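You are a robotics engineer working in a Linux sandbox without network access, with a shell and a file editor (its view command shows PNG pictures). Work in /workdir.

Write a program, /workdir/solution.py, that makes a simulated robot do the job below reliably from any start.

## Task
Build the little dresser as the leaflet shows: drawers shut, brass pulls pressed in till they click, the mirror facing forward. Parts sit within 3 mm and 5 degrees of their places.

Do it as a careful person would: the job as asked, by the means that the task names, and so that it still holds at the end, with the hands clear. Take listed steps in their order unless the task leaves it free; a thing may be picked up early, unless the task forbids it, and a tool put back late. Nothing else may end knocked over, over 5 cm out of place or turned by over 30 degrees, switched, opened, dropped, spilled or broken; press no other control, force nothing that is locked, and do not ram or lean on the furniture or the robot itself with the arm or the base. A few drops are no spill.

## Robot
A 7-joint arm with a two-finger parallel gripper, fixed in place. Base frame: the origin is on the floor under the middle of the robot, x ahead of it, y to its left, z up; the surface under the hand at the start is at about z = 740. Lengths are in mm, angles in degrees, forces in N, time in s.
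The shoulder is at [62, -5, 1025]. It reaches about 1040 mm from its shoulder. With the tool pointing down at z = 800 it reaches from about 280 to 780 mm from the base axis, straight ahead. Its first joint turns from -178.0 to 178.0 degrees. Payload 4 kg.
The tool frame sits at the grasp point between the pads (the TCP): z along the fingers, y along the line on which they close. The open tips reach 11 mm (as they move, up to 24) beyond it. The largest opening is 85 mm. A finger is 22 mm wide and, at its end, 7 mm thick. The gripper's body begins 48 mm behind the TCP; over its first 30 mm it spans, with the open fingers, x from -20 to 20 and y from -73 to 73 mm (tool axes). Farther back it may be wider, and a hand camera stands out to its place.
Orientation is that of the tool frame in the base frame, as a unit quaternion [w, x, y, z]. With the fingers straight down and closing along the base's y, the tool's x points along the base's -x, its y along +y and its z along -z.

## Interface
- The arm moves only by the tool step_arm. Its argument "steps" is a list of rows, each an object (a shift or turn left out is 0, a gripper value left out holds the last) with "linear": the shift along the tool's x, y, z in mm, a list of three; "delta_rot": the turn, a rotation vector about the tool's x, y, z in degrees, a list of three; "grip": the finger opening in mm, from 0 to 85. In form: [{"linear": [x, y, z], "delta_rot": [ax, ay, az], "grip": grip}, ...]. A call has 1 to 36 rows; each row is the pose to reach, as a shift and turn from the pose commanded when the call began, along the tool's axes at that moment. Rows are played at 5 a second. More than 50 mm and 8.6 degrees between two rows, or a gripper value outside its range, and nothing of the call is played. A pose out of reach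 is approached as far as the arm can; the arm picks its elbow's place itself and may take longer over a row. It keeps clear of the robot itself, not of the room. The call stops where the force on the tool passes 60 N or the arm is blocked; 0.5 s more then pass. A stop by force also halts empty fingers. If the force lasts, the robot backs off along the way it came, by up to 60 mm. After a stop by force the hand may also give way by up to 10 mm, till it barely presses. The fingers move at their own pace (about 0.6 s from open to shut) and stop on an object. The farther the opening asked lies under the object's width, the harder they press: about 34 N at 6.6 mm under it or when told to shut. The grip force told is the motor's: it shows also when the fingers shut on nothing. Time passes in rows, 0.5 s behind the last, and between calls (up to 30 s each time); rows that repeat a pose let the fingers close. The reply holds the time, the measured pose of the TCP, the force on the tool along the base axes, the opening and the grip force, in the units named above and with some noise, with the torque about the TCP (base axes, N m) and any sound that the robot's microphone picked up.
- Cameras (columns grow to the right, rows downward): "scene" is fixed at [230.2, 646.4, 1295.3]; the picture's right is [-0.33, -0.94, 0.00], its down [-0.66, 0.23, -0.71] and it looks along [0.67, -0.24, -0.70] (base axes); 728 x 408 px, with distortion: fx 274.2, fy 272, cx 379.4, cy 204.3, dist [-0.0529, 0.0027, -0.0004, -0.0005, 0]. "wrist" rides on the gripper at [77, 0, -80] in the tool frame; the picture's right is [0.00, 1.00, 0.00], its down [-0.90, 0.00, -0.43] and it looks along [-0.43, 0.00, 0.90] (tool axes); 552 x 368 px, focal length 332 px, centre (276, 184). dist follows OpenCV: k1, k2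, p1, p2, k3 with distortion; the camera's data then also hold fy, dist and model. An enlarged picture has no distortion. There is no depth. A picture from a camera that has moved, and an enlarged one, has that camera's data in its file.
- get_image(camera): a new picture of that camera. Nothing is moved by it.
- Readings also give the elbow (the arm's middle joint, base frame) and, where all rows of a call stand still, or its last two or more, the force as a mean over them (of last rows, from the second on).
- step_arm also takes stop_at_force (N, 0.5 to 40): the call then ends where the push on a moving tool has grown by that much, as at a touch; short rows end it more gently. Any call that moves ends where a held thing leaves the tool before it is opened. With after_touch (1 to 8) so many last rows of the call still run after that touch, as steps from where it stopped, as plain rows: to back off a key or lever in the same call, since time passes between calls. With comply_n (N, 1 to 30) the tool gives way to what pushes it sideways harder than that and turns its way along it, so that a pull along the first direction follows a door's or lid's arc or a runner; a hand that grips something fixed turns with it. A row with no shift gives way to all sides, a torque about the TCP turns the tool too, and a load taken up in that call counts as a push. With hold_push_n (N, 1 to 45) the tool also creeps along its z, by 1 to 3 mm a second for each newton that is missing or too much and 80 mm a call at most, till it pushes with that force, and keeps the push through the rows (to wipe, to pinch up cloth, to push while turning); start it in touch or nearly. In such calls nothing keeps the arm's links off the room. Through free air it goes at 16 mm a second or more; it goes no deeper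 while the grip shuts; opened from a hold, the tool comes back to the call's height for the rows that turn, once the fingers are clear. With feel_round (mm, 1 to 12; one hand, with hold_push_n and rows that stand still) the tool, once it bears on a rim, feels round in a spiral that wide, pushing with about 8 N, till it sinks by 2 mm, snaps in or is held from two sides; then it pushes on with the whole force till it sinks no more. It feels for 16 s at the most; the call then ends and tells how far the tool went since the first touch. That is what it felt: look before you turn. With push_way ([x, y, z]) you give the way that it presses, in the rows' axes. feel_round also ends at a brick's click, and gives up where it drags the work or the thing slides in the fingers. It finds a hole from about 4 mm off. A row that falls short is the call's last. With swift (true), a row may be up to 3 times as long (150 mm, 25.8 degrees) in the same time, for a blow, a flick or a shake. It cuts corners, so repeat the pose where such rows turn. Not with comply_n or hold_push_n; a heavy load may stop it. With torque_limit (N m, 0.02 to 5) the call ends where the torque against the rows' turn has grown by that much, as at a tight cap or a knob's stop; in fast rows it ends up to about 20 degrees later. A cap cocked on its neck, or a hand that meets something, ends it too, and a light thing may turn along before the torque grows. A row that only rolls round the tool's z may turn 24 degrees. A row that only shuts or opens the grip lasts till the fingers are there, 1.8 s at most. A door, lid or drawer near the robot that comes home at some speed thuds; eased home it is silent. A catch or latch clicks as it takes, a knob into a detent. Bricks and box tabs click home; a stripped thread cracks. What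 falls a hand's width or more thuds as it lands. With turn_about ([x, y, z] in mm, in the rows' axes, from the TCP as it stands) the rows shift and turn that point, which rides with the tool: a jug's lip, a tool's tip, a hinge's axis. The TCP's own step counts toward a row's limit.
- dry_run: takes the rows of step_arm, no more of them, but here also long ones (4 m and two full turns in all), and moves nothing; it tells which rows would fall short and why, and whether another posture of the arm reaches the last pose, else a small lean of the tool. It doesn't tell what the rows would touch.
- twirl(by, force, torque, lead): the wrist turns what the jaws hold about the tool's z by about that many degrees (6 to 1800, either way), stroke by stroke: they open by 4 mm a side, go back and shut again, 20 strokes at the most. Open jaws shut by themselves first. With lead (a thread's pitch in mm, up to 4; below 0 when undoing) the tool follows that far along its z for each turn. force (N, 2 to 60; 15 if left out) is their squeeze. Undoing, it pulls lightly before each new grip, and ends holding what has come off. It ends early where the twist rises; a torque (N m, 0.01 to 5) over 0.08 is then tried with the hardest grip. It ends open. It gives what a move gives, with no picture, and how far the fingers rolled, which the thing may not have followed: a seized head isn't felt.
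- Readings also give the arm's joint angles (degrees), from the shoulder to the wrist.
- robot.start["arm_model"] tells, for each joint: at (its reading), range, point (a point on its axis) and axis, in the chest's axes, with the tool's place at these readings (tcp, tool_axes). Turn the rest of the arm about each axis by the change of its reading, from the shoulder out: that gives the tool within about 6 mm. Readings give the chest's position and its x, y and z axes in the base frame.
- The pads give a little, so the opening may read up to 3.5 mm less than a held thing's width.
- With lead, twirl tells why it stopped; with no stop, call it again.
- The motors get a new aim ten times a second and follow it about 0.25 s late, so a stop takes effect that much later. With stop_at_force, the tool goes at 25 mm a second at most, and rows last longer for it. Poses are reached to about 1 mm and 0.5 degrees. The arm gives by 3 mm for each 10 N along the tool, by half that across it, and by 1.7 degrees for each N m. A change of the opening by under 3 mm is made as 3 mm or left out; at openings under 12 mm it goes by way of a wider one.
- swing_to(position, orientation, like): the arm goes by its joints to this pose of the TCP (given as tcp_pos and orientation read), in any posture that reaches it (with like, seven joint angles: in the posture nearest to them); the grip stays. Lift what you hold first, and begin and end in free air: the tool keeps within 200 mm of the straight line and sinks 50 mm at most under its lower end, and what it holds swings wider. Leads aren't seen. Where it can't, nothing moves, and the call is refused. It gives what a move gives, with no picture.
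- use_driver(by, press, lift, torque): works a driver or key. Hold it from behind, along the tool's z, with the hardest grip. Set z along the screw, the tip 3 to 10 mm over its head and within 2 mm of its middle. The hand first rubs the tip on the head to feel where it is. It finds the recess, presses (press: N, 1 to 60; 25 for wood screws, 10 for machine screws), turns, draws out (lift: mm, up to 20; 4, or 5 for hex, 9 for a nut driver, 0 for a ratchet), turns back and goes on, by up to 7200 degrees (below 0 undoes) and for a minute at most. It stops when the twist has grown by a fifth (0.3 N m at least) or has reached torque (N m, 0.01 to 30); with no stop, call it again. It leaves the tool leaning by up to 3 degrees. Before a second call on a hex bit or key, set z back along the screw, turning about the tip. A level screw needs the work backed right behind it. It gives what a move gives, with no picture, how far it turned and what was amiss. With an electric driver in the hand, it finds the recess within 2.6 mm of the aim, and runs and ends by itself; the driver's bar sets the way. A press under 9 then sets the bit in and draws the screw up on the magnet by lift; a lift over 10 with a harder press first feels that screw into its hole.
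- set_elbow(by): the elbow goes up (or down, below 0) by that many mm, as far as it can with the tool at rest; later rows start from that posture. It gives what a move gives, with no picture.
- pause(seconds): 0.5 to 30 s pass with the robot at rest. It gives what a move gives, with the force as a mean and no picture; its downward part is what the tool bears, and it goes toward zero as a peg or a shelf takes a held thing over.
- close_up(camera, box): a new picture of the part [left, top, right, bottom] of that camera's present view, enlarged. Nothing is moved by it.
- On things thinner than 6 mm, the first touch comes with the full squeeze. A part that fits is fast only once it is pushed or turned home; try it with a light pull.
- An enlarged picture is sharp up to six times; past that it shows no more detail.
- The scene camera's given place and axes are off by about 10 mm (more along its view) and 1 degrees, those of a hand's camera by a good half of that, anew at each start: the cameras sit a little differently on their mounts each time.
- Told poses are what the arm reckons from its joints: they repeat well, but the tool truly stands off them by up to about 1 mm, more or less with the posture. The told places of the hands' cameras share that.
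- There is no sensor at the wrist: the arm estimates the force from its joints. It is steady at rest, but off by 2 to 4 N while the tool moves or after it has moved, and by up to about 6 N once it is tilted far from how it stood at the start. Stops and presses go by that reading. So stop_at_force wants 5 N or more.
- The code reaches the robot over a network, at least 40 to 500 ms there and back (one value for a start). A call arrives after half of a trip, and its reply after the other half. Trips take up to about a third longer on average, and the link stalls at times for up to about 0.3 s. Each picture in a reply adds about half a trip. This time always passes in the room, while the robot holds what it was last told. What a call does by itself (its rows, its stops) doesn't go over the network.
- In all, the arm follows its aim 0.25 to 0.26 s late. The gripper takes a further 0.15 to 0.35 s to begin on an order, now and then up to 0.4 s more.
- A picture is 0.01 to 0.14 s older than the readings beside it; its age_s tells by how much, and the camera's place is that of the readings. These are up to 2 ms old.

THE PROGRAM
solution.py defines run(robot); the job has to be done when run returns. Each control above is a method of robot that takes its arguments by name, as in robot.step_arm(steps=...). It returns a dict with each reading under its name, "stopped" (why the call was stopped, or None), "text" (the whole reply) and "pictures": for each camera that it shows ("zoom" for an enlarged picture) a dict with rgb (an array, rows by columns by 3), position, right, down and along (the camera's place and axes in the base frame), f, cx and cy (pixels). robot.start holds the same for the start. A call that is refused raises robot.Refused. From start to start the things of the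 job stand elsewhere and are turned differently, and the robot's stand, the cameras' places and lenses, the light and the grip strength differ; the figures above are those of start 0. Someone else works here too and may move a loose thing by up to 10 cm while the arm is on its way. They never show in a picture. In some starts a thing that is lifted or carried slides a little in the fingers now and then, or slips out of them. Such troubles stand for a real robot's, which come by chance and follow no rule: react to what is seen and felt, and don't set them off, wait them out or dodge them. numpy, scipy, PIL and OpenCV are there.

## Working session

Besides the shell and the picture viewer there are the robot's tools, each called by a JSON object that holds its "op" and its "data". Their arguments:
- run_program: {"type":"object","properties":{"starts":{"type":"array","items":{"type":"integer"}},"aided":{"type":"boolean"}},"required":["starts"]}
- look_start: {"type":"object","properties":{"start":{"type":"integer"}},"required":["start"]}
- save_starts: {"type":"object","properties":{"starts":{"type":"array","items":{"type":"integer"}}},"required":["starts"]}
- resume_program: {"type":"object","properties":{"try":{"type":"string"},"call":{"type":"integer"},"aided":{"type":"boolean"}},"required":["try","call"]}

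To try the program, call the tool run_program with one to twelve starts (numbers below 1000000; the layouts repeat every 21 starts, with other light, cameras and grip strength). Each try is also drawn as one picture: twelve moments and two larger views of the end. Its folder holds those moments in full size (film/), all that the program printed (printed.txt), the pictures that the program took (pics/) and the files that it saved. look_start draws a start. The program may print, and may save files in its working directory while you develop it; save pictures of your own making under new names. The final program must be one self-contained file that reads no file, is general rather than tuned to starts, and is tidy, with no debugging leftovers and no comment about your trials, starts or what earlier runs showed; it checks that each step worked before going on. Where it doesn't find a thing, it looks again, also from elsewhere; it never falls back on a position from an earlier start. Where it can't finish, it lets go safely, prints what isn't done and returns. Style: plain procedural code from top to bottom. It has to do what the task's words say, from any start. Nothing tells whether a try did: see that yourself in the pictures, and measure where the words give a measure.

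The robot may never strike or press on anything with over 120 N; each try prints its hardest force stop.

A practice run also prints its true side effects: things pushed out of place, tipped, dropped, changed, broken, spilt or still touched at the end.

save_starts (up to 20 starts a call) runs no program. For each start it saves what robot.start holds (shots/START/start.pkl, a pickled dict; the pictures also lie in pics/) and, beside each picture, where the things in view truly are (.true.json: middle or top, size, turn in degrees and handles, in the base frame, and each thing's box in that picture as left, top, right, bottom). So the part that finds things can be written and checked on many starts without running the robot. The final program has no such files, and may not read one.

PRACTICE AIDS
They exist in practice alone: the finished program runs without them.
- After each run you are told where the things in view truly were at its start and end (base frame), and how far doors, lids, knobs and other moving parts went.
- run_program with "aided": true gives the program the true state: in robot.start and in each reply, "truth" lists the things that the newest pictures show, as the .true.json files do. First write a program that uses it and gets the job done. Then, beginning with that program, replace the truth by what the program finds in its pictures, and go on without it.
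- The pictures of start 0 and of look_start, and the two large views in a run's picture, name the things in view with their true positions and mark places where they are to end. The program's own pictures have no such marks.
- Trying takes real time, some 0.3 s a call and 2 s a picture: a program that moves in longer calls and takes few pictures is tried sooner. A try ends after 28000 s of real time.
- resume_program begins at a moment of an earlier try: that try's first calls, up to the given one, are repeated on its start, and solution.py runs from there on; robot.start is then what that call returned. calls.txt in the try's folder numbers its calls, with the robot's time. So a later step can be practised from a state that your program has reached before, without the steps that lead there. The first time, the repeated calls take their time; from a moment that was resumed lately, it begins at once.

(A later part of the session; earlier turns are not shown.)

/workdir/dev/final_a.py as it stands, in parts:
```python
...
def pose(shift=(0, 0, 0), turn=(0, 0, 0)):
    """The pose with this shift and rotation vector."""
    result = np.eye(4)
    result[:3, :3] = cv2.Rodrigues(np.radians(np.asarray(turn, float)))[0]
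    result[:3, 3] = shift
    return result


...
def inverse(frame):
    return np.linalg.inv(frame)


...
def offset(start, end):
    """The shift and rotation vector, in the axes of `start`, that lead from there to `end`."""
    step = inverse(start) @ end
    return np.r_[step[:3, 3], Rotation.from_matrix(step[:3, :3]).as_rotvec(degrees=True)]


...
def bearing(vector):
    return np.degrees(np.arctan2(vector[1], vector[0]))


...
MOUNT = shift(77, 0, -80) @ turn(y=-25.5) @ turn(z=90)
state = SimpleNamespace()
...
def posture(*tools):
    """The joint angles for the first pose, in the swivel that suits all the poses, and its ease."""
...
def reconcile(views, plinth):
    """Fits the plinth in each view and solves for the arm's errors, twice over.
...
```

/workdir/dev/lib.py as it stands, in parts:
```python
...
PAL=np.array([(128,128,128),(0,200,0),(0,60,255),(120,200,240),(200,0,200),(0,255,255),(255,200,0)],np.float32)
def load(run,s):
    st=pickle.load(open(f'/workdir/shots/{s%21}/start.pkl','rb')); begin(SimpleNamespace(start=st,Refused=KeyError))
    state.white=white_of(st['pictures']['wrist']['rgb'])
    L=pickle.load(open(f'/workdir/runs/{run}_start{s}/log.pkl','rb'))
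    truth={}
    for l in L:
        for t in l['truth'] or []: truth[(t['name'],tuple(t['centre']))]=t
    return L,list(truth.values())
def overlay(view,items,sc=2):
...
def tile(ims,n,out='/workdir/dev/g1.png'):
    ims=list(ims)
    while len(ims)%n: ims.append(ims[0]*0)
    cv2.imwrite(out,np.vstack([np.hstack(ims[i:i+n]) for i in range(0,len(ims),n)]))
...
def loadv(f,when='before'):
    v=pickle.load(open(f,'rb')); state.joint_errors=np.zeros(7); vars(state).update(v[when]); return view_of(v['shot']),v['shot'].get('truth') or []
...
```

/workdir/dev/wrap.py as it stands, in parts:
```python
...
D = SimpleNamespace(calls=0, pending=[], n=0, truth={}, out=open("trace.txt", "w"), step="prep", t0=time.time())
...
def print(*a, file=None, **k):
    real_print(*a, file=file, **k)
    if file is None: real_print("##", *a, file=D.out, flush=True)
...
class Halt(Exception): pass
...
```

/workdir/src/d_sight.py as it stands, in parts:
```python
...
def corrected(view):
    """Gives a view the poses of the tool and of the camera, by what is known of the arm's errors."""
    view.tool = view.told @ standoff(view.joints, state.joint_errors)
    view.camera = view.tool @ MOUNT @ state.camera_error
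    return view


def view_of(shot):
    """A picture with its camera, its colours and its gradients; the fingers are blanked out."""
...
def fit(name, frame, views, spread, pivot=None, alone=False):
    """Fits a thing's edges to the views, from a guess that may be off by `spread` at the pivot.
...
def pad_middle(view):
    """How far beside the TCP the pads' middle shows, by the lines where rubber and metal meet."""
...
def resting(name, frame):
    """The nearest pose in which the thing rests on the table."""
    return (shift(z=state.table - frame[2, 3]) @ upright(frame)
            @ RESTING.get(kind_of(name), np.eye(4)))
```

View /workdir/runs/037_start153/film.png

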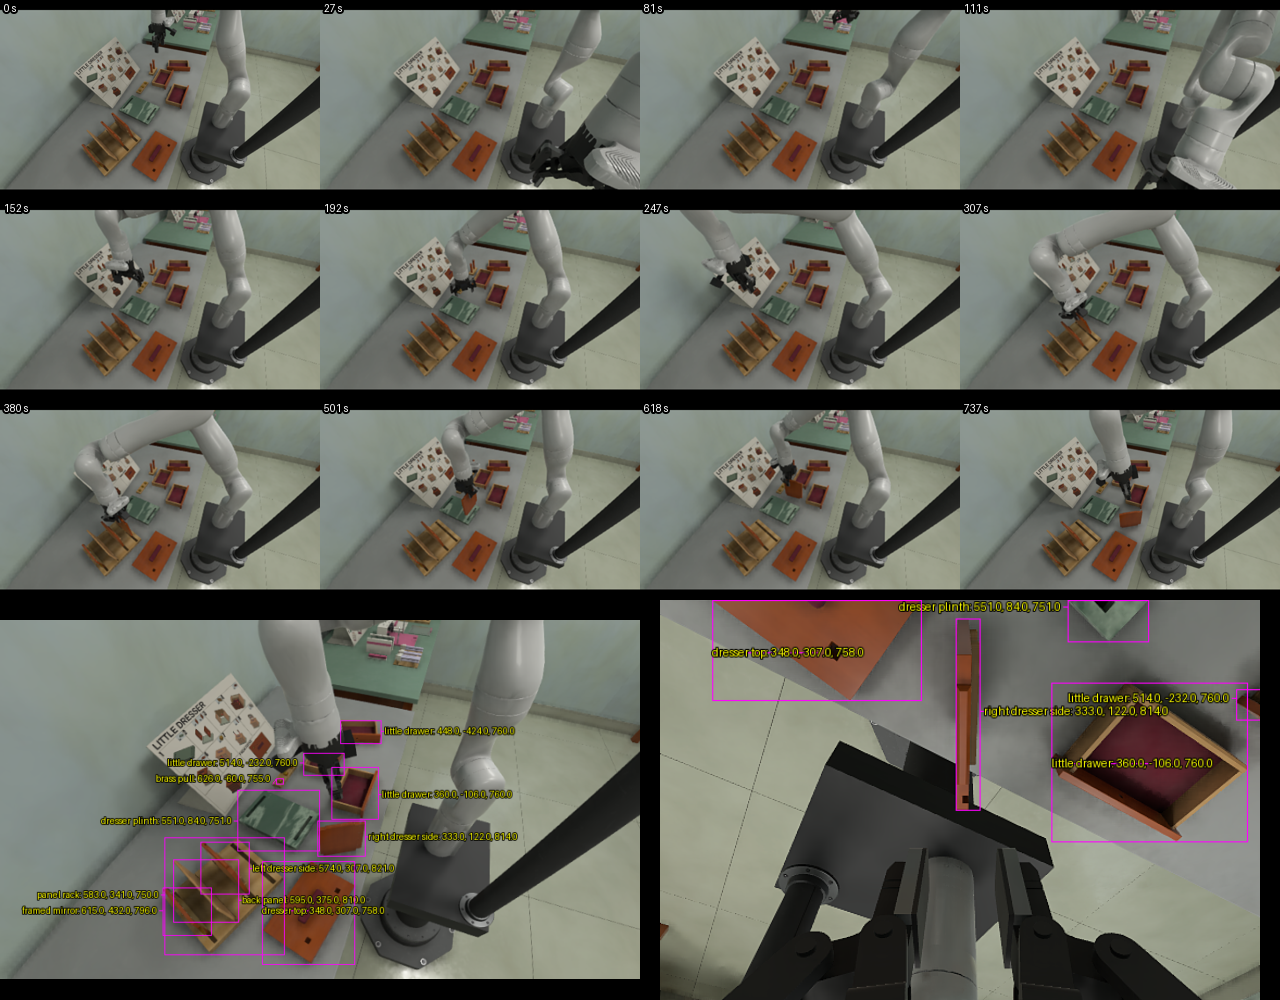

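```bash
cd /workdir; ls runs/037_start153 runs/037_start153/pics | head -90 | tr '\n' ' '; cut -c1-220 runs/037_start153/calls.txt | sed -n 1,130p
```

```text
runs/037_start153: calls.txt film film.png pics printed.txt solution.py  runs/037_start153/pics: 000_scene.json 000_scene.png 000_wrist.json 000_wrist.png 005_wrist.json 005_wrist.png 008_wrist.json 008_wrist.png 012_wrist.json 012_wrist.png 017_wrist.json 017_wrist.png 022_wrist.json 022_wrist.png 027_wrist.json 027_wrist.png 030_wrist.json 030_wrist.png 034_wrist.json 034_wrist.png 037_wrist.json 037_wrist.png 041_wrist.json 041_wrist.png 046_wrist.json 046_wrist.png 050_wrist.json 050_wrist.png 053_wrist.json 053_wrist.png 057_wrist.json 057_wrist.png 062_wrist.json 062_wrist.png 067_wrist.json 067_wrist.png 072_wrist.json 072_wrist.png 075_wrist.json 075_wrist.png 079_wrist.json 079_wrist.png 082_wrist.json 082_wrist.png 086_wrist.json 086_wrist.png 089_wrist.json 089_wrist.png 095_wrist.json 095_wrist.png 099_wrist.json 099_wrist.png 102_wrist.json 102_wrist.png 107_wrist.json 107_wrist.png 113_wrist.json 113_wrist.png 116_wrist.json 116_wrist.png 120_wrist.json 120_wrist.png 123_wrist.json 123_wrist.png 127_wrist.json 127_wrist.png 130_wrist.json 130_wrist.png 134_wrist.json 134_wrist.png 140_wrist.json 140_wrist.png 141_zoom.json 141_zoom.png 150_wrist.json 150_wrist.png 154_wrist.json 154_wrist.png 159_wrist.json 159_wrist.png 160_zoom.json 1 4.4 s swing_to
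2 8.7 s swing_to
3 9.9 s pause
4 10.0 s get_image
5 11.7 s swing_to
6 12.9 s pause
7 13.0 s get_image
8 15.2 s swing_to
9 16.4 s pause
10 16.5 s get_image
11 18.5 s swing_to
12 21.0 s swing_to
13 22.2 s pause
14 22.3 s get_image
15 24.6 s swing_to
16 27.2 s swing_to
17 28.4 s pause
18 28.5 s get_image
19 30.8 s swing_to
20 33.0 s swing_to
21 34.2 s pause
22 34.3 s get_image
23 36.6 s swing_to
24 37.8 s pause
25 37.9 s get_image
26 40.5 s swing_to
27 41.6 s pause
28 41.7 s get_image
29 44.0 s swing_to
30 45.2 s pause
31 45.3 s get_image
32 47.7 s swing_to
33 48.9 s pause
34 49.0 s get_image
35 81.2 s swing_to
36 83.5 s swing_to
37 84.7 s pause
38 84.8 s get_image
39 86.6 s swing_to
40 87.8 s pause
41 87.8 s get_image
42 90.0 s swing_to
43 91.2 s pause
44 91.3 s get_image
45 93.8 s swing_to
46 95.0 s pause
47 95.1 s get_image
48 97.1 s swing_to
49 99.8 s swing_to
50 101.0 s pause
51 101.1 s get_image
52 103.4 s swing_to
53 105.6 s swing_to
54 106.8 s pause
55 106.9 s get_image
56 109.2 s swing_to
57 111.5 s swing_to
58 112.7 s pause
59 112.7 s get_image
60 115.0 s swing_to
61 116.2 s pause
62 116.2 s get_image
63 118.9 s swing_to
64 120.1 s pause
65 120.2 s get_image
66 122.7 s swing_to
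67 123.8 s pause
68 123.9 s get_image
69 126.1 s swing_to
70 127.3 s pause
71 127.3 s get_image
72 129.6 s swing_to
73 130.8 s pause
74 130.9 s get_image
75 141.6 s swing_to
76 144.7 s swing_to
77 147.8 s swing_to
78 149.0 s pause
79 149.1 s get_image
80 152.4 s swing_to
81 153.6 s pause
82 153.7 s get_image
83 156.3 s swing_to
84 157.5 s pause
85 157.5 s get_image
86 160.1 s swing_to
87 162.7 s swing_to
88 163.8 s pause
89 163.9 s get_image
90 166.8 s swing_to
91 169.6 s swing_to
92 172.4 s swing_to
93 173.6 s pause
94 173.7 s get_image
95 176.0 s swing_to
96 177.2 s pause
97 177.3 s get_image
98 182.3 s swing_to
99 183.5 s pause
100 183.6 s get_image
101 185.4 s swing_to
102 186.6 s pause
103 186.7 s get_image
104 191.3 s swing_to
105 192.4 s pause
106 192.5 s get_image
107 196.2 s swing_to
108 197.4 s pause
109 197.5 s get_image
110 201.7 s swing_to
111 202.9 s pause
112 202.9 s get_image
113 219.3 s step_arm
114 222.9 s swing_to
115 226.3 s swing_to
116 227.5 s pause
117 227.5 s get_image
118 228.1 s close_up
119 229.9 s step_arm
120 233.1 s step_arm
121 236.1 s step_arm
122 237.9 s step_arm
123 239.1 s step_arm
124 242.0 s swing_to
125 243.2 s pause
126 243.3 s get_image
127 246.9 s swing_to
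128 248.1 s pause
129 248.2 s get_image
130 250.6 s step_arm
```

```bash
cd /workdir; cat > dev/x9.py <<'EOF'
real_advance = advance
def advance(name):
    if D.calls > 150: raise Halt()
    return real_advance(name)
EOF
python3 dev/mk.py extra=dev/x9.py stop="left side"
```

```text
2803 lines
```

{"op": "run_program", "data": {"starts": [153], "aided": true}}

```text
start 153: the program ran to its end; ended at 141 s after 76 calls; force stops 0; side effects: none; picture: runs/038_start153/film.png
truly, at the start (base frame, mm): dresser plinth middle [551.0, 84.0, 751.0], turned 172.0 degrees; left dresser side middle [574.0, 307.0, 821.0], turned -109.0 degrees; right dresser side middle [555.0, 253.0, 821.0], turned -109.0 degrees; back panel middle [595.0, 375.0, 810.0], turned -19.0 degrees; little drawer middle [360.0, -106.0, 760.0], turned -90.0 degrees; little drawer middle [514.0, -232.0, 760.0], turned -90.0 degrees; little drawer middle [448.0, -424.0, 760.0], turned -163.0 degrees; dresser top middle [348.0, 307.0, 758.0], turned 79.0 degrees; mirror post middle [622.0, -269.0, 793.0], turned -88.0 degrees; mirror post middle [624.0, -319.0, 793.0], turned -88.0 degrees; framed mirror middle [615.0, 432.0, 796.0], turned -19.0 degrees; brass pull middle [626.0, -60.0, 755.0], turned -94.0 degrees; brass pull middle [623.0, -100.0, 755.0], turned -94.0 degrees; brass pull middle [620.0, -140.0, 755.0], turned -94.0 degrees; post holder middle [623.0, -294.0, 748.0], turned -88.0 degrees; knob holder middle [623.0, -100.0, 746.0], turned -94.0 degrees
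truly, at the end (base frame, mm): dresser plinth middle [551.0, 84.0, 751.0], turned 172.0 degrees; left dresser side middle [574.0, 307.0, 821.0], turned -109.0 degrees; right dresser side middle [555.0, 253.0, 821.0], turned -109.0 degrees; back panel middle [595.0, 375.0, 810.0], turned -19.0 degrees; little drawer middle [360.0, -106.0, 760.0], turned -90.0 degrees; little drawer middle [514.0, -232.0, 760.0], turned -90.0 degrees; little drawer middle [448.0, -424.0, 760.0], turned -163.0 degrees; dresser top middle [348.0, 307.0, 758.0], turned 79.0 degrees; mirror post middle [622.0, -269.0, 793.0], turned -88.0 degrees; mirror post middle [624.0, -319.0, 793.0], turned -88.0 degrees; framed mirror middle [615.0, 432.0, 796.0], turned -19.0 degrees; brass pull middle [626.0, -60.0, 755.0], turned -94.0 degrees; brass pull middle [623.0, -100.0, 755.0], turned -94.0 degrees; brass pull middle [620.0, -140.0, 755.0], turned -94.0 degrees
Stopped, since not found: drawer 3. Not put in: right side, left side, back, drawer 1, drawer 2, drawer 3, top, pull 1, pull 2, pull 3, post 1, post 2, mirror.
calls 76 real 265 s
```

```bash
cd /workdir; cp dev/final_a.py solution.py; cut -c1-170 runs/038_start153/trace.txt | head -90
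```

```text
!#60 views_from swing_to at [387.1, 389.1, 1110.6] F [-1 -4 -1] w 85.2  
!#61 views_from pause at [387.0, 389.5, 1110.2] F [-2 -4 -1] w 85.2  
## Stopped, since not found: drawer 3. Not put in: right side, left side, back, drawer 1, drawer 2, drawer 3, top, pull 1, pull 2, pull 3, post 1, post 2, mirror.
 #76 withdraw g85.0 at [234.2, -478.2, 1110.1] F [ 1  0 -1] w 85.2  
## calls 76 real 265 s
```

```bash
cd /workdir; cat src/d_sight.py
```

```text
# ---------------------------------------------------------------- seeing

# Each colour as a line of points (log red/green, log green/blue), with the table's grey at zero.
HUES = {GREY: [(-0.01, 0), (0.03, 0.04)], GREEN: [(-0.11, 0.06), (-0.45, 0.25)],
        RED: [(0.36, 0.1), (0.58, 0.3), (0.68, 0.6), (0.85, 1.4)],
        PALE: [(0.17, 0.26), (0.27, 0.42), (0.36, 0.4), (0.42, 0.6)],
        PURPLE: [(0.4, -0.15), (1.2, -0.3)], BRASS: [(0.17, 0.6), (0.3, 1.0), (0.45, 1.7)]}


def colour_table():
    """How likely each colour is, over a grid of hues in steps of 0.02 from -1."""
    grid = np.stack(np.meshgrid(*2 * [np.arange(150) * 0.02 - 1], indexing="ij"), 2)
    distance = []
    for line in HUES.values():
        points = np.concatenate([np.linspace(a, b, 20) for a, b in zip(line, line[1:])])
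        distance.append(np.linalg.norm((grid[:, :, None] - points) * (1, 0.7), axis=3).min(2))
    likely = np.exp((np.min(distance, 0) - distance) / 0.025)
    likely /= likely.sum(0)
    return np.stack([*likely, np.full((150, 150), 0.5)], 2).astype(np.float32)


def colour_at(boxes, points):
    """The colour of the box that each point lies in, or -1."""
    inside = ((points[:, None] > boxes[:, 0:6:2]) & (points[:, None] < boxes[:, 1:6:2])).all(2)
    return np.where(inside.any(1), boxes[inside.argmax(1), 6], -1)


def box_edges(boxes):
    """Points on the outer edges and colour borders: places, ways, ways out, and edge numbers."""
    found = [np.zeros((0, 9))]
    for box, axis, i, j in product(boxes, range(3), (0, 1), (0, 1)):
        u, v = (axis + 1) % 3, (axis + 2) % 3
        low, high = box[2 * axis] + 1, box[2 * axis + 1] - 1
        count = int((high - low) / 1.5)
        points = np.zeros((max(count, 0), 3))
        points[:, axis] = low + (np.arange(count) + 0.5) / max(count, 1) * (high - low)
        points[:, u], points[:, v] = box[2 * u + i], box[2 * v + j]
        corners = np.array([0.3 * (a * np.eye(3)[u] + b * np.eye(3)[v])
                            for a, b in product((-1, 1), repeat=2)])
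        around = np.array([colour_at(boxes, points + corner) for corner in corners])
        filled = (around >= 0).sum(0)
        keep = (filled == 1) | ((filled < 4) & ((around > box[6]).any(0) | (box[6] == BRASS)))
        found.append(np.c_[points, np.tile(np.eye(3)[axis], (len(points), 1)),
                           (around < 0).T @ corners][keep])
    points, ways, outward = np.split(np.concatenate(found), 3, axis=1)
    numbers = np.unique(np.c_[points * (1 - ways), outward].round(1), axis=0, return_inverse=True)[1]
    return points, ways, outward, numbers.ravel()


def box_skin(boxes):
    """Points spread over the outer faces: places, normals as long as their areas, and colours."""
    found = []
    for box, axis, end in product(boxes, range(3), (0, 1)):
        low, size = box[0:6:2], box[1:6:2] - box[0:6:2]
        area = size.prod() / size[axis]
        count = int(4 * np.sqrt(area)) + 1
        shares = np.insert((np.arange(1, count + 1)[:, None] * (0.7549, 0.5698)) % 1, axis, end, 1)
        points, normal = low + shares * size, (2 * end - 1) * np.eye(3)[axis]
        rows = np.c_[points, np.tile([*normal * area / count, box[6]], (count, 1))]
        found.append(rows[colour_at(boxes, points + 0.1 * normal) < 0])
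    rows = np.concatenate(found)
    return rows[:, :3], rows[:, 3:6], rows[:, 6].astype(int)


COLOUR_TABLE = colour_table()
SKINS = {kind: box_skin(boxes) for kind, boxes in BOXES.items()}
# A pull is round: it has no edges to go by.
EDGES = {kind: box_edges(boxes[:0] if kind == "pull" else boxes) for kind, boxes in BOXES.items()}


def hues(rgb):
    logs = np.log(cv2.GaussianBlur(rgb.astype(np.float32), (0, 0), 0.7) + 6)
    return logs[..., :2] - logs[..., 1:]


def white_of(rgb):
    """The hue of the grey things in a picture."""
    all_hues = hues(rgb)[rgb.min(2) > 50]
    white = np.array([0, 0.05])
    for width in (0.12, 0.08, 0.05):
        white = np.median(all_hues[np.abs(all_hues - white).max(1) < width], 0)
    return white


def project(view, points):
    """The pixels of points that are given in the camera's frame."""
    return view.centre + view.focus * points[..., :2] / np.maximum(points[..., 2:], 1)


def corrected(view):
    """Gives a view the poses of the tool and of the camera, by what is known of the arm's errors."""
    view.tool = view.told @ standoff(view.joints, state.joint_errors)
    view.camera = view.tool @ MOUNT @ state.camera_error
    return view


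def view_of(shot):
    """A picture with its camera, its colours and its gradients; the fingers are blanked out."""
    axes = Rotation.from_matrix(np.c_[shot["right"], shot["down"], shot["along"]])
    view = corrected(SimpleNamespace(
        told=pose(shot["position"], axes.as_rotvec(degrees=True)) @ inverse(MOUNT),
        joints=state.reply["joint angles"], focus=shot["f"], rgb=shot["rgb"],
        centre=np.array([shot["cx"], shot["cy"]]) - 0.5))
    covered = np.zeros(view.rgb.shape[:2], np.uint8)
    for box in hand_boxes(state.reply["gripper_width"]):
        if box[4] > -60:
            corners = apply(inverse(MOUNT @ state.camera_error), list(product(*box[:6].reshape(3, 2))))
            cv2.fillConvexPoly(covered, cv2.convexHull(project(view, corners).astype(np.int32)), 1)
    view.free = cv2.dilate(covered, np.ones((7, 7), np.uint8)) == 0
    view.free[[0, 1, -2, -1]] = view.free[:, [0, 1, -2, -1]] = False
    cells = np.clip((hues(view.rgb) - state.white + 1.01) / 0.02, 0, 149).astype(int)
    view.colours = COLOUR_TABLE[cells[..., 0], cells[..., 1]]
    view.colours[~view.free] = 0.4
    smooth = cv2.GaussianBlur(view.rgb.astype(np.float32), (0, 0), 0.6)
    level = cv2.GaussianBlur(smooth.mean(2), (0, 0), 6)[..., None] + 25
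    view.slopes = [cv2.Scharr(smooth, -1, *order) / 32 / level * view.free[..., None]
                   for order in ((1, 0), (0, 1))]
    return view


def look(box=None):
    """A view from the hand camera, or an enlarged part of it."""
    if box is None:
        view = view_of(state.robot.get_image(camera="wrist")["pictures"]["wrist"])
    else:
        view = view_of(state.robot.close_up(camera="wrist", box=box)["pictures"]["zoom"])
    state.aim = view.tool
    if state.held:
        state.poses[state.held] = view.tool @ state.grasp
    return view


def pixels_of(view, points):
    return project(view, apply(inverse(view.camera), points))


def rays_of(view, pixels):
    """The points that these pixels show at a depth of 1."""
    flat = (np.reshape(pixels, (-1, 2)) - view.centre) / view.focus
    return apply(view.camera, np.c_[flat, np.ones(len(flat))])


def pixel_index(view, pixels):
    """Row and column of the nearest pixels; those outside fall on the blanked border."""
    spots = np.clip(np.rint(pixels), 0, np.array(view.free.shape[::-1]) - 1).astype(int)
    return spots[..., 1], spots[..., 0]


def cast(eye, points, things):
    """Where rays from the eye through the points first hit (1 is at the point), and what colour."""
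    rays = points - eye
    first = np.where(rays[:, 2] < 0, (state.table - 2 - eye[2]) / np.minimum(rays[:, 2], -1e-6), 1e6)
    colour = np.full(len(rays), GREY)
    for name, frame in things.items():
        boxes = boxes_of(name)
        start, ways = apply(inverse(frame), eye), rays @ frame[:3, :3] + 1e-9
        low, high = ((boxes[:, i:6:2] - start) / ways[:, None] for i in (0, 1))
        enter, leave = np.minimum(low, high).max(2), np.maximum(low, high).min(2)
        enter[(enter >= leave) | (enter < 0)] = np.inf
        nearer = enter.min(1) < first
        first[nearer], colour[nearer] = enter.min(1)[nearer], boxes[enter.argmin(1), 6][nearer]
    return first, colour


def things_near(point, distance=260):
    return {name: frame for name, frame in state.poses.items()
            if np.linalg.norm(frame[:2, 3] - point[:2]) < distance or name == state.held}


def edge_lines(name, things, view, reach):
    """Short search lines across those edges of one of the things that should show in a view.

    Along each line, `evidence` tells how well an edge between the expected colours shows.
    """
    points, ways, outward, numbers = EDGES[kind_of(name)]
    camera, frame = view.camera, things[name]
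    seen = apply(inverse(camera) @ frame, points)
    pixels = project(view, seen)
    along = project(view, apply(inverse(camera) @ frame, points + ways)) - pixels
    length = np.linalg.norm(along, axis=1) + 1e-9
    spaced = np.diff(np.floor(np.cumsum(np.minimum(length * 1.5 / 5, 1))), prepend=0) > 0
    keep = np.nonzero(spaced & view.free[pixel_index(view, pixels)] & (seen[:, 2] > 30))[0]
    keep = keep[cast(camera[:3, 3], apply(frame, (points + outward)[keep]), things)[0] > 0.999]
    if len(keep) < 4:
        return None
    seen, pixels, along = seen[keep], pixels[keep], along[keep] / length[keep, None]
    edge = numbers[keep] + 1000 * list(things).index(name)
    normal = along[:, ::-1] * (-1, 1)

    probes = pixels + np.array([-3.5, -1.2, 1.2, 3.5])[:, None, None] * normal
    beyond_a, a, b, beyond_b = cast(camera[:3, 3], rays_of(view, probes), things)[1].reshape(4, -1)
    stride = 0.5 if reach <= 8 else 1.0
    steps = np.arange(-int(reach), int(reach) + 0.1, stride)
    spots = (pixels[:, None] + steps[:, None] * normal[:, None]).astype(np.float32)
    gx, gy = (sum(cv2.remap(slope, (spots + by * along[:, None]).astype(np.float32), None,
                            cv2.INTER_LINEAR) for by in (-1.5, 0, 1.5)) / 3 for slope in view.slopes)
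    across = np.linalg.norm(gx * normal[:, None, :1] + gy * normal[:, None, 1:], axis=2)
    strength = across ** 3 / ((gx ** 2 + gy ** 2).sum(2) + 1e-6)
    before, after = (pixel_index(view, spots + by * normal[:, None]) for by in (-2, 2))
    a0, a1, b0, b1 = (view.colours[(*at, colour[:, None])] for colour in (a, b) for at in (before, after))
    border = np.maximum(a0 * (1 - a1) * (a != GREY)[:, None], b1 * (1 - b0) * (b != GREY)[:, None])
    agreement = np.where((a == b)[:, None], 0.5 * np.maximum(a0, a1), border)
    evidence = strength / (strength + 0.05) * (0.15 + 0.85 * agreement)
    keep = (a != b) | ((a == beyond_a) & (b == beyond_b))
    return SimpleNamespace(view=view, steps=steps, **{key: value[keep] for key, value in dict(
        seen=seen, pixels=pixels, normal=normal, edge=edge,
        strength=strength, evidence=evidence, border=a != b).items()})


def sensitivity(lines, pivot):
    """How many pixels each edge point moves along its line per mm and per degree at the pivot."""
    x, y, z = lines.seen.T
    nx, ny = lines.normal.T
    to_pivot = inverse(pivot) @ lines.view.camera
    way = (np.c_[nx, ny, -(nx * x + ny * y) / z] * (lines.view.focus / z)[:, None]) @ to_pivot[:3, :3].T
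    return np.c_[way, np.radians(np.cross(apply(to_pivot, lines.seen), way))]


def nearest_edges(lines, width):
    """For each line the offset of the likeliest edge, and how much it counts."""
    left, middle, right = lines.strength[:, :-2], lines.strength[:, 1:-1], lines.strength[:, 2:]
    worth = lines.evidence[:, 1:-1] * ((middle >= left) & (middle > right))
    best = np.arange(len(worth)), (worth / (1 + (lines.steps[1:-1] / width) ** 2)).argmax(1)
    fine = 0.5 * (left - right)[best] / np.minimum((left - 2 * middle + right)[best], -1e-9)
    return lines.steps[1:-1][best[1]] + np.clip(fine, -1, 1) * np.diff(lines.steps)[0], worth[best]


def with_riders(name, frame):
    """A thing's pose, with those of the parts that are in it or on it."""
    return {name: frame, **{part: frame @ place for part, place in state.riders.get(name, {}).items()}}


def note(name, frame):
    """Notes where a thing is; what rides on it goes along."""
    state.poses.update(with_riders(name, frame))
    for stand, riders in state.riders.items():
        if name in riders:
            riders[name] = inverse(state.poses[stand]) @ frame


def fit(name, frame, views, spread, pivot=None, alone=False):
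    """Fits a thing's edges to the views, from a guess that may be off by `spread` at the pivot.

    The edges of what rides on it count too, unless it is fitted `alone`.  Gives the pose, the
    share of the expected edges that were found there, and the matches.
    """
    pivot = frame if pivot is None else pivot
    spread = np.array(spread, float)
    error = np.zeros(6)

    def lines_now(scale):
        group = with_riders(name, moved(pivot, error) @ inverse(pivot) @ frame)
        things = {**things_near(frame[:3, 3]), **group}
        doubt = 2.5 * scale * (spread[:3].max() + 1.5 * spread[3:].max())
        found = [edge_lines(part, things, view, np.clip(doubt * view.focus / np.linalg.norm(
            middle_of(part, place) - view.camera[:3, 3]), 5, 60))
            for part, place in group.items() for view in views if part == name or not alone]
        return [(lines, sensitivity(lines, moved(pivot, error))) for lines in found
                if lines and len(lines.seen)]

    for scale in (1, 0.6, 0.3, 0.12):
        draws = state.random.normal(size=(1200, 6)) * spread * scale
        draws[:300] *= 0.3
        score = -0.5 * (((error + draws) / spread) ** 2).sum(1)
        for lines, slope in lines_now(scale):
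            moves = slope @ draws.T
            width = np.maximum(0.3 * moves.std(1), 0.8)[:, None, None]
            fade = 1 + ((lines.steps[:, None] - lines.steps) / width) ** 2
            cells = np.rint((moves - lines.steps[0]) / np.diff(lines.steps)[0]).astype(int)
            score += 2 * np.take_along_axis((lines.evidence[:, None] / fade).max(2),
                                            np.clip(cells, 0, len(lines.steps) - 1), 1).sum(0)
        error += draws[np.argsort(-score)[:4]].mean(0)

    for width in (2.5, 1.5, 1.2):
        matches = [(lines, slope, *nearest_edges(lines, width)) for lines, slope in lines_now(0)]
        if not matches:
            return frame, 0, []
        slope, gap, worth = (np.concatenate(column) for column in list(zip(*matches))[1:])
        scale = np.concatenate([m[0].view.focus / m[0].seen[:, 2] for m in matches])
        noise = np.hypot(0.5, 0.25 * scale)
        # Each edge may be off as a whole, by its rounding or its lighting.
        edge = np.unique(np.concatenate([m[0].edge for m in matches]), return_inverse=True)[1]
        terms = np.c_[slope, np.eye(edge.max() + 1)[edge] * np.hypot(0.2, 0.2 * scale)[:, None]]
        firmness = np.r_[spread ** -2, np.ones(edge.max() + 1)]
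        step = np.zeros(6)
        for _ in range(5):
            weight = 4 * worth / (1 + ((gap - slope @ step) / (width * noise)) ** 2) ** 2
            step = np.linalg.solve(terms.T * weight @ terms + np.diag(firmness), terms.T @ (weight * gap)
                                   - firmness * np.pad(error, (0, edge.max() + 1)))[:6]
        error += step
    border = np.concatenate([m[0].border for m in matches])
    hit = (np.abs(gap - slope @ step) < 2.2 * noise) & (worth > np.where(border, 0.15, 0.08))
    counts = np.where(border, 1, 0.3)
    return moved(pivot, error) @ inverse(pivot) @ frame, counts @ hit / (counts.sum() + 2), matches


def colour_match(name, frame, view, moves=np.zeros((1, 3)), rays=300):
    """How well a view shows the colours of a thing at this pose, for each of some small shifts."""
    things = with_riders(name, frame)
    targets = []
    for part, place in things.items():
        boxes = boxes_of(part)
        picks = boxes[state.random.integers(len(boxes), size=rays // len(things))]
        targets.append(apply(place, state.random.uniform(picks[:, 0:6:2] - 8, picks[:, 1:6:2] + 8)))
    targets = np.concatenate(targets)
    colour = cast(view.camera[:3, 3], targets, things)[1]
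    middle = middle_of(name, frame)
    pixels = pixels_of(view, targets) + (pixels_of(view, middle + moves) - pixels_of(view, middle))[:, None]
    weight = (colour != GLASS) / np.maximum(np.bincount(colour)[colour], rays / 12)
    return view.colours[(*pixel_index(view, pixels), colour)] @ weight / max(weight.sum(), 2)


def best_view(point, views):
    """The view that shows the surroundings of a point most freely."""
    ring = point + 70 * np.array(list(product((-1, -0.4, 0.4, 1), (-1, -0.4, 0.4, 1), (0,))))
    return max(views, key=lambda view: view.free[pixel_index(view, pixels_of(view, ring))].mean()
               - np.linalg.norm(view.camera[:3, 3] - point) / 3000)


def search(name, views, around, radius):
    """A few poses on the table, best first, at which the views show the colours of a thing."""
    rest = RESTING.get(kind_of(name), np.eye(4))
    middle = middle_of(name, rest)
    group = with_riders(name, rest)
    own = np.setdiff1d(np.concatenate([boxes_of(part)[:, 6] for part in group]), (GREY, GLASS))
    others = obstacles(without=[*group, "table", "leaflet"])
    square = np.array(list(product(np.linspace(-1, 1, 9), np.linspace(-1, 1, 9), (0,))))
    found = []
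    for x, y in product(np.arange(-radius, radius + 1, 50), repeat=2):
        spot = np.array([around[0] + x, around[1] + y, state.table + middle[2]])
        if (not 180 < np.linalg.norm((spot - state.shoulder)[:2]) < 950
                or clearance(shift(*spot), np.array([[-1, 1, -1, 1, -99, 1]]), others) < 0):
            continue
        view = best_view(spot, views)
        at = pixel_index(view, pixels_of(view, spot + max(35, middle[2]) * square))
        if (view.colours[at][:, own.astype(int)].sum(1) * view.free[at]).mean() > 0.08:
            for yaw in range(0, 360, 10):
                frame = shift(*spot) @ turn(z=yaw) @ shift(*-middle) @ rest
                scores = colour_match(name, frame, view, 24 * square)
                found.append((scores.max(), shift(*24 * square[scores.argmax()]) @ frame))
    distinct = []
    for score, frame in sorted(found, key=lambda entry: -entry[0]):
        if score < 0.55 or len(distinct) == 4:
            break
        if (all(d > 40 or a > 35 for d, a in (apart(frame, other) for other in distinct))
                and clearance(frame, boxes_of(name), others) > -12):
            distinct.append(frame)
    return distinct


def face_right_way(name, view):
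    """Turns the noted top or pull holder half round if its holes or pins show on the other side."""
    def fitness(frame):
        if name == "top":
            holes = pixels_of(view, apply(frame, list(product((-72, -68, 68, 72), (35, 39), (20,)))))
            return -view.rgb[pixel_index(view, holes)][view.free[pixel_index(view, holes)], 0].mean()
        heads = apply(frame, list(product((-46, -34, -6, 6, 34, 46), (-10, -7), (16,))))
        return view.colours[pixel_index(view, pixels_of(view, heads))][:, BRASS].mean()

    if name in ("top", "pull holder"):
        note(name, max(state.poses[name], state.poses[name] @ turn(z=180), key=fitness))


def find(name, views, around, radius):
    """Looks for a thing on the table and notes its pose; tells whether it was found."""
    best_merit, best = 0.9 if name == "leaflet" else 1.25, None
    for frame in search(name, views, around, radius):
        view = best_view(middle_of(name, frame), views)
        for spread in ((6, 6, 2, 0.4, 0.4, 4), (2, 2, 2, 0.4, 0.4, 1.5)):
            frame, share, _ = fit(name, frame, [view], spread)
        merit = share + colour_match(name, frame, view, rays=2000)[0]
        if merit > best_merit:
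            best_merit, best = merit, (frame, view)
    if best:
        note(name, best[0])
        face_right_way(name, best[1])
    return best is not None


def pad_middle(view):
    """How far beside the TCP the pads' middle shows, by the lines where rubber and metal meet."""
    opening = state.reply["gripper_width"]
    lines = []
    for side in (-1, 1):
        y, z = np.meshgrid(side * (opening / 2 + np.arange(-1, 4.5, 0.1)),
                           tips(opening) - np.arange(10, 30))
        pixels = pixels_of(view, apply(view.tool, np.stack([np.full(y.shape, 11), y, z], 2)))
        light = cv2.remap(view.rgb.mean(2), pixels.astype(np.float32), None, cv2.INTER_CUBIC).mean(0)
        lines.append(np.average(y[0], weights=np.maximum(np.gradient(light), 1e-3) ** 3))
    return np.mean(lines)


def solve_errors(sightings, plinth):
    """Notes the errors of the camera's mount and of the joints that suit the fits of all views.

    Gives the plinth's pose, and by how many pixels the worst view is still off.
    """
    def misses(x):
        found = []
        for frame, (lines, _, gap, worth) in sightings:
            view = lines.view
            camera = moved(view.told @ standoff(view.joints, np.pad(x[12:], 1)) @ MOUNT, x[:6])
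            seen = apply(inverse(camera) @ moved(plinth, x[6:12]) @ inverse(frame) @ view.camera, lines.seen)
            miss = ((project(view, seen) - lines.pixels) * lines.normal).sum(1) - gap
            found.append(miss * np.sqrt(worth))
        return found

    spread = np.r_[3.5, 3.5, 7, 0.4, 0.4, 0.4, 20, 20, 0.5, 0.03, 0.03, 5, 5 * [0.1]]
    x = least_squares(lambda x: np.concatenate([*misses(x), x / spread]), np.zeros(17),
                      loss="soft_l1", f_scale=0.7).x
    state.camera_error, state.joint_errors = moved(np.eye(4), x[:6]), np.pad(x[12:], 1)
    return moved(plinth, x[6:12]), max(np.median(np.abs(miss)) for miss in misses(x))


def upright(frame):
    return shift(*frame[:3, 3]) @ turn(z=bearing(frame[:3, 0]))


def resting(name, frame):
    """The nearest pose in which the thing rests on the table."""
    return (shift(z=state.table - frame[2, 3]) @ upright(frame)
            @ RESTING.get(kind_of(name), np.eye(4)))
```

```bash
cd /workdir; export OMP_NUM_THREADS=1; ls runs/038_start153/v_* | tr '\n' ' '; cat > /tmp/s153.py <<'EOF'
exec(open('/workdir/dev/lib.py').read())
ims=[]
fs=sorted(glob.glob('runs/038_start153/v_*'))
for f in fs[:2]+fs[7:11]:
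    v,T=loadv(f)
    ims+= [v.rgb[:,:,::-1].astype(np.uint8), np.clip(v.colours@PAL,0,255).astype(np.uint8)]
print(state.white)
tile(ims,4)
EOF
python3 /tmp/s153.py
```

```text
runs/038_start153/v_0004_prep_views_from.pkl runs/038_start153/v_0007_prep_views_from.pkl runs/038_start153/v_0010_prep_views_from.pkl runs/038_start153/v_0014_prep_views_from.pkl runs/038_start153/v_0018_prep_views_from.pkl runs/038_start153/v_0022_prep_views_from.pkl runs/038_start153/v_0025_prep_views_from.pkl runs/038_start153/v_0028_prep_views_from.pkl runs/038_start153/v_0031_prep_views_from.pkl runs/038_start153/v_0034_prep_views_from.pkl runs/038_start153/v_0038_prep_views_from.pkl runs/038_start153/v_0041_prep_views_from.pkl runs/038_start153/v_0044_prep_views_from.pkl runs/038_start153/v_0047_prep_views_from.pkl runs/038_start153/v_0051_prep_views_from.pkl runs/038_start153/v_0055_prep_views_from.pkl runs/038_start153/v_0059_prep_views_from.pkl runs/038_start153/v_0062_prep_views_from.pkl runs/038_start153/v_0065_prep_views_from.pkl runs/038_start153/v_0068_prep_views_from.pkl runs/038_start153/v_0071_prep_views_from.pkl runs/038_start153/v_0075_prep_views_from.pkl [-0.03  0.05]
```

View /workdir/dev/g1.png

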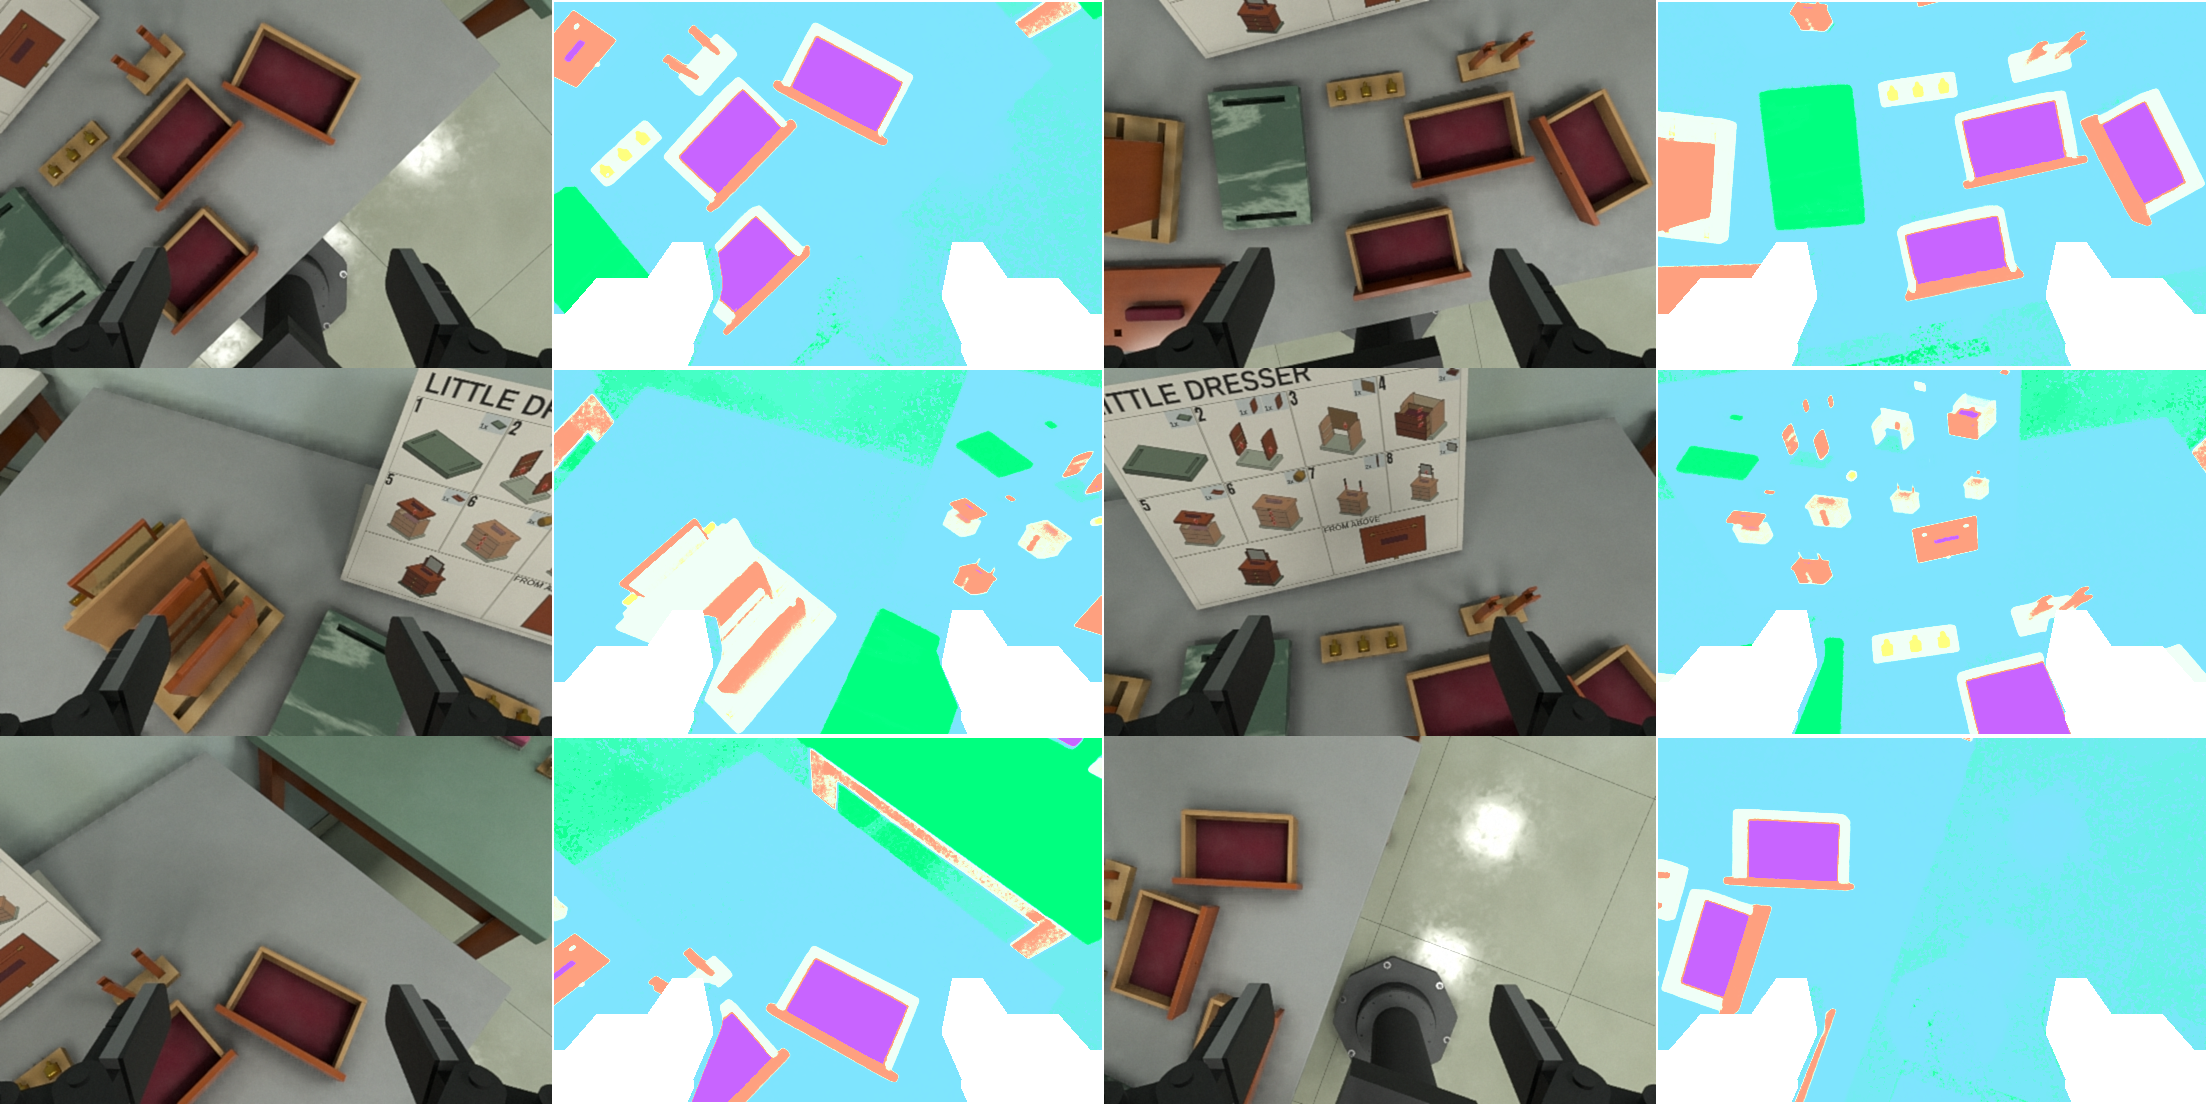

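```bash
cd /workdir; export OMP_NUM_THREADS=1; cat runs/037_start153/pics/005_wrist.json; echo; cat > /tmp/s153.py <<'EOF'
exec(open('/workdir/dev/lib.py').read())
import json
from PIL import Image
def plain_view(f):
    j=json.load(open(f[:-4]+'.json')); j['rgb']=np.array(Image.open(f).convert('RGB'))
    axes=Rotation.from_matrix(np.c_[j["right"], j["down"], j["along"]])
    tool=pose(j["position"], axes.as_rotvec(degrees=True)) @ inverse(MOUNT)
    state.reply=dict(state.reply); state.reply['joint angles']=posture(tool)[0]; state.reply['gripper_width']=85.2
    return view_of(j)
v,T=loadv(sorted(glob.glob('runs/038_start153/v_*'))[0])
print(v.focus, v.centre)
fs=sorted(glob.glob('runs/037_start153/pics/*_wrist.png'))
print([f[-13:-10] for f in fs[:40]])
views=[plain_view(f) for f in fs[23:33]]
plinth=resting('plinth',pose((551,84,762),(0,0,172)))
state.poses={'plinth':plinth}
for k in range(2):
    p,miss=reconcile(views,plinth)
    print('miss',miss,'cam',offset(np.eye(4),state.camera_error),'joints',state.joint_errors,'plinth',p[:3,3],bearing(p[:3,0]))
    print([round(pad_middle(corrected(v)),1) for v in views])
    print([round(fit('plinth',p,[corrected(v)],(2,2,2,.5,.5,.5))[1],2) for v in views])
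tile([overlay(corrected(v),[('plinth',p)],1) for v in views],4)
EOF
python3 /tmp/s153.py; grep -h "^camera" runs/03[13]_*/trace.txt runs/0{19,20,21,22,23,24,25,26,27}_*/trace.txt | cut -c1-110 | sort -u | awk '{print}' | head -60
```

```text
{"position": [388.3, -330.3, 1265.4], "right": [-0.7093, -0.7048, -0.0049], "down": [-0.7025, 0.7063, 0.0879], "along": [-0.0586, 0.0658, -0.9961], "f": 331.8, "cx": 276.0, "cy": 184.0, "age_s": 0.041}
331.8 [275.5 183.5]
['000', '005', '008', '012', '017', '022', '027', '030', '034', '037', '041', '046', '050', '053', '057', '062', '067', '072', '075', '079', '082', '086', '089', '095', '099', '102', '107', '113', '116', '120', '123', '127', '130', '134', '140', '150', '154', '159', '170', '174']
miss 0.3376589987899036 cam [ -0.32  -3.1  -16.58  -0.32  -0.11  -0.31] joints [ 0.   -0.06  0.03 -0.    0.04 -0.03  0.  ] plinth [551.56  83.25 762.03] 172.24108735870388
[np.float64(0.5), np.float64(0.5), np.float64(0.5), np.float64(0.5), np.float64(0.5), np.float64(0.5), np.float64(0.5), np.float64(0.5), np.float64(0.5), np.float64(0.5)]
[np.float64(0.93), np.float64(0.81), np.float64(0.96), np.float64(0.97), np.float64(0.67), np.float64(0.86), np.float64(0.96), np.float64(0.95), np.float64(0.87), np.float64(0.93)]
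miss 0.32010246398778053 cam [ -0.31  -3.12 -16.58  -0.33  -0.11  -0.32] joints [ 0.   -0.06  0.04  0.    0.04 -0.03  0.  ] plinth [551.56  83.23 762.02] 172.2406231029436
[np.float64(0.5), np.float64(0.5), np.float64(0.5), np.float64(0.5), np.float64(0.5), np.float64(0.5), np.float64(0.5), np.float64(0.5), np.float64(0.5), np.float64(0.5)]
[np.float64(0.93), np.float64(0.81), np.float64(0.96), np.float64(0.97), np.float64(0.68), np.float64(0.85), np.float64(0.96), np.float64(0.94), np.float64(0.87), np.float64(0.93)]
camera [ -0.54  -4.12 -13.71   0.57   0.17   0.39] [ 0.   -0.02 -0.02  0.    0.04 -0.02  0.  ] pad 0.1
camera [ -2.26   4.1  -14.21  -0.36   0.19  -0.6 ] [ 0.   -0.02  0.26 -0.07 -0.13  0.01  0.  ] pad -0.09
camera [ -3.71  -2.04 -12.85  -0.16  -0.73   0.47] [ 0.    0.11  0.01 -0.12 -0.    0.04  0.  ] pad -0.0
camera [ -7.44   1.14 -11.16   0.61  -0.02  -0.39]
camera [ 0.03 -4.52 -9.16 -0.09 -0.05 -0.18]
camera [ 0.06 -3.28  8.37  0.23 -0.02 -0.15]
camera [ 0.11  0.67  0.92 -0.23 -0.35  0.3 ]
camera [ 0.21  7.4  -5.38 -0.07 -0.17  0.01] [ 0.   -0.01 -0.01 -0.02 -0.08  0.    0.  ] pad -0.31
camera [ 0.38  3.33 -4.59 -0.12 -0.67  0.37]
camera [ 0.46 -1.96 -7.6  -0.32  0.01  0.9 ] [ 0.    0.01  0.07 -0.02 -0.02  0.05  0.  ] pad 0.03
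camera [ 0.47 -1.85 -4.38 -0.26 -0.09 -0.52] [ 0.    0.02 -0.03  0.21  0.01 -0.36  0.  ] pad -0.1
camera [ 0.56  3.   -4.47  0.02 -0.2  -0.5 ] [ 0.    0.09 -0.04 -0.04 -0.04  0.02  0.  ] pad -0.18
camera [ 0.72 -3.68 -0.69 -0.2  -0.55 -0.11]
camera [ 0.76  0.    8.26  0.32 -0.9   0.05]
camera [ 0.91 -0.98  1.7  -0.4   0.16 -0.32]
camera [ 1.13  0.32 -1.06  0.14  0.57 -0.16]
camera [ 1.28  4.   -2.3   0.54 -0.46 -0.26]
camera [ 1.58  0.39 -4.79  0.08 -0.03 -0.33]
camera [ 1.77  7.01 -5.94 -0.3   0.52  0.48]
camera [ 2.05 -1.53  2.07 -0.29  0.05  0.3 ] [ 0.   -0.    0.15  0.03 -0.   -0.03  0.  ] pad 0.07
camera [ 2.09  1.96  2.03 -0.16  0.13  0.2 ]
camera [ 2.22  0.26  9.43 -0.46 -0.01 -0.79]
camera [ 3.04 -2.76  6.2   0.02 -0.63 -0.  ] [ 0.    0.04  0.08 -0.06  0.05  0.04  0.  ] pad 0.55
camera [ 3.1   3.66 -4.42 -0.24 -0.53 -0.19] [ 0.   -0.05  0.21  0.05 -0.03 -0.04  0.  ] pad 0.3
camera [ 3.17 -2.76  3.7   0.04  0.47  0.17]
camera [ 3.2  -3.9   5.99  0.56 -0.45  0.02]
camera [ 3.48 -4.32  9.1  -0.38  0.06  0.08]
camera [ 4.29 -1.98  2.78 -0.16 -0.4   0.45]
camera [ 9.14 -7.86  1.7   0.07 -0.31  0.53]
camera [-0.09  0.6  -0.23 -0.58 -0.24  0.29]
camera [-0.26 -0.77  8.81  0.4   0.57  0.49] [ 0.   -0.04  0.04 -0.12  0.08  0.    0.  ] pad 0.21
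camera [-0.41 -4.69 -6.12  0.24  0.35 -0.28]
camera [-0.5  -2.71  4.4  -0.05  0.27  0.04]
camera [-1.17  2.89  0.87 -0.08  0.47 -0.  ] [ 0.    0.08 -0.01 -0.07  0.04  0.09  0.  ] pad -0.22
camera [-1.52  2.96 -3.79 -0.33 -0.14  0.71]
camera [-1.92  3.08 -3.58 -0.04 -0.04 -0.05]
camera [-2.07  0.15  3.74 -0.32  0.4   0.46]
camera [-2.71  0.54 -8.9   0.19  0.32 -0.47]
camera [-3.4  -5.67  5.98 -0.5  -0.46  0.  ]
camera [-3.92  0.72 -3.15 -0.27  0.46  0.01]
camera [-3.96 -1.41  3.47 -0.01  0.09 -0.14]
camera [-4.9  -1.62  4.94  0.23  0.24  0.19]
camera [-5.42  1.04  8.11  0.01  0.46 -0.19]
camera [-9.09 -2.4   2.31  0.28  0.32  0.6 ]grep: runs/025_*/trace.txt: No such file or directory
```

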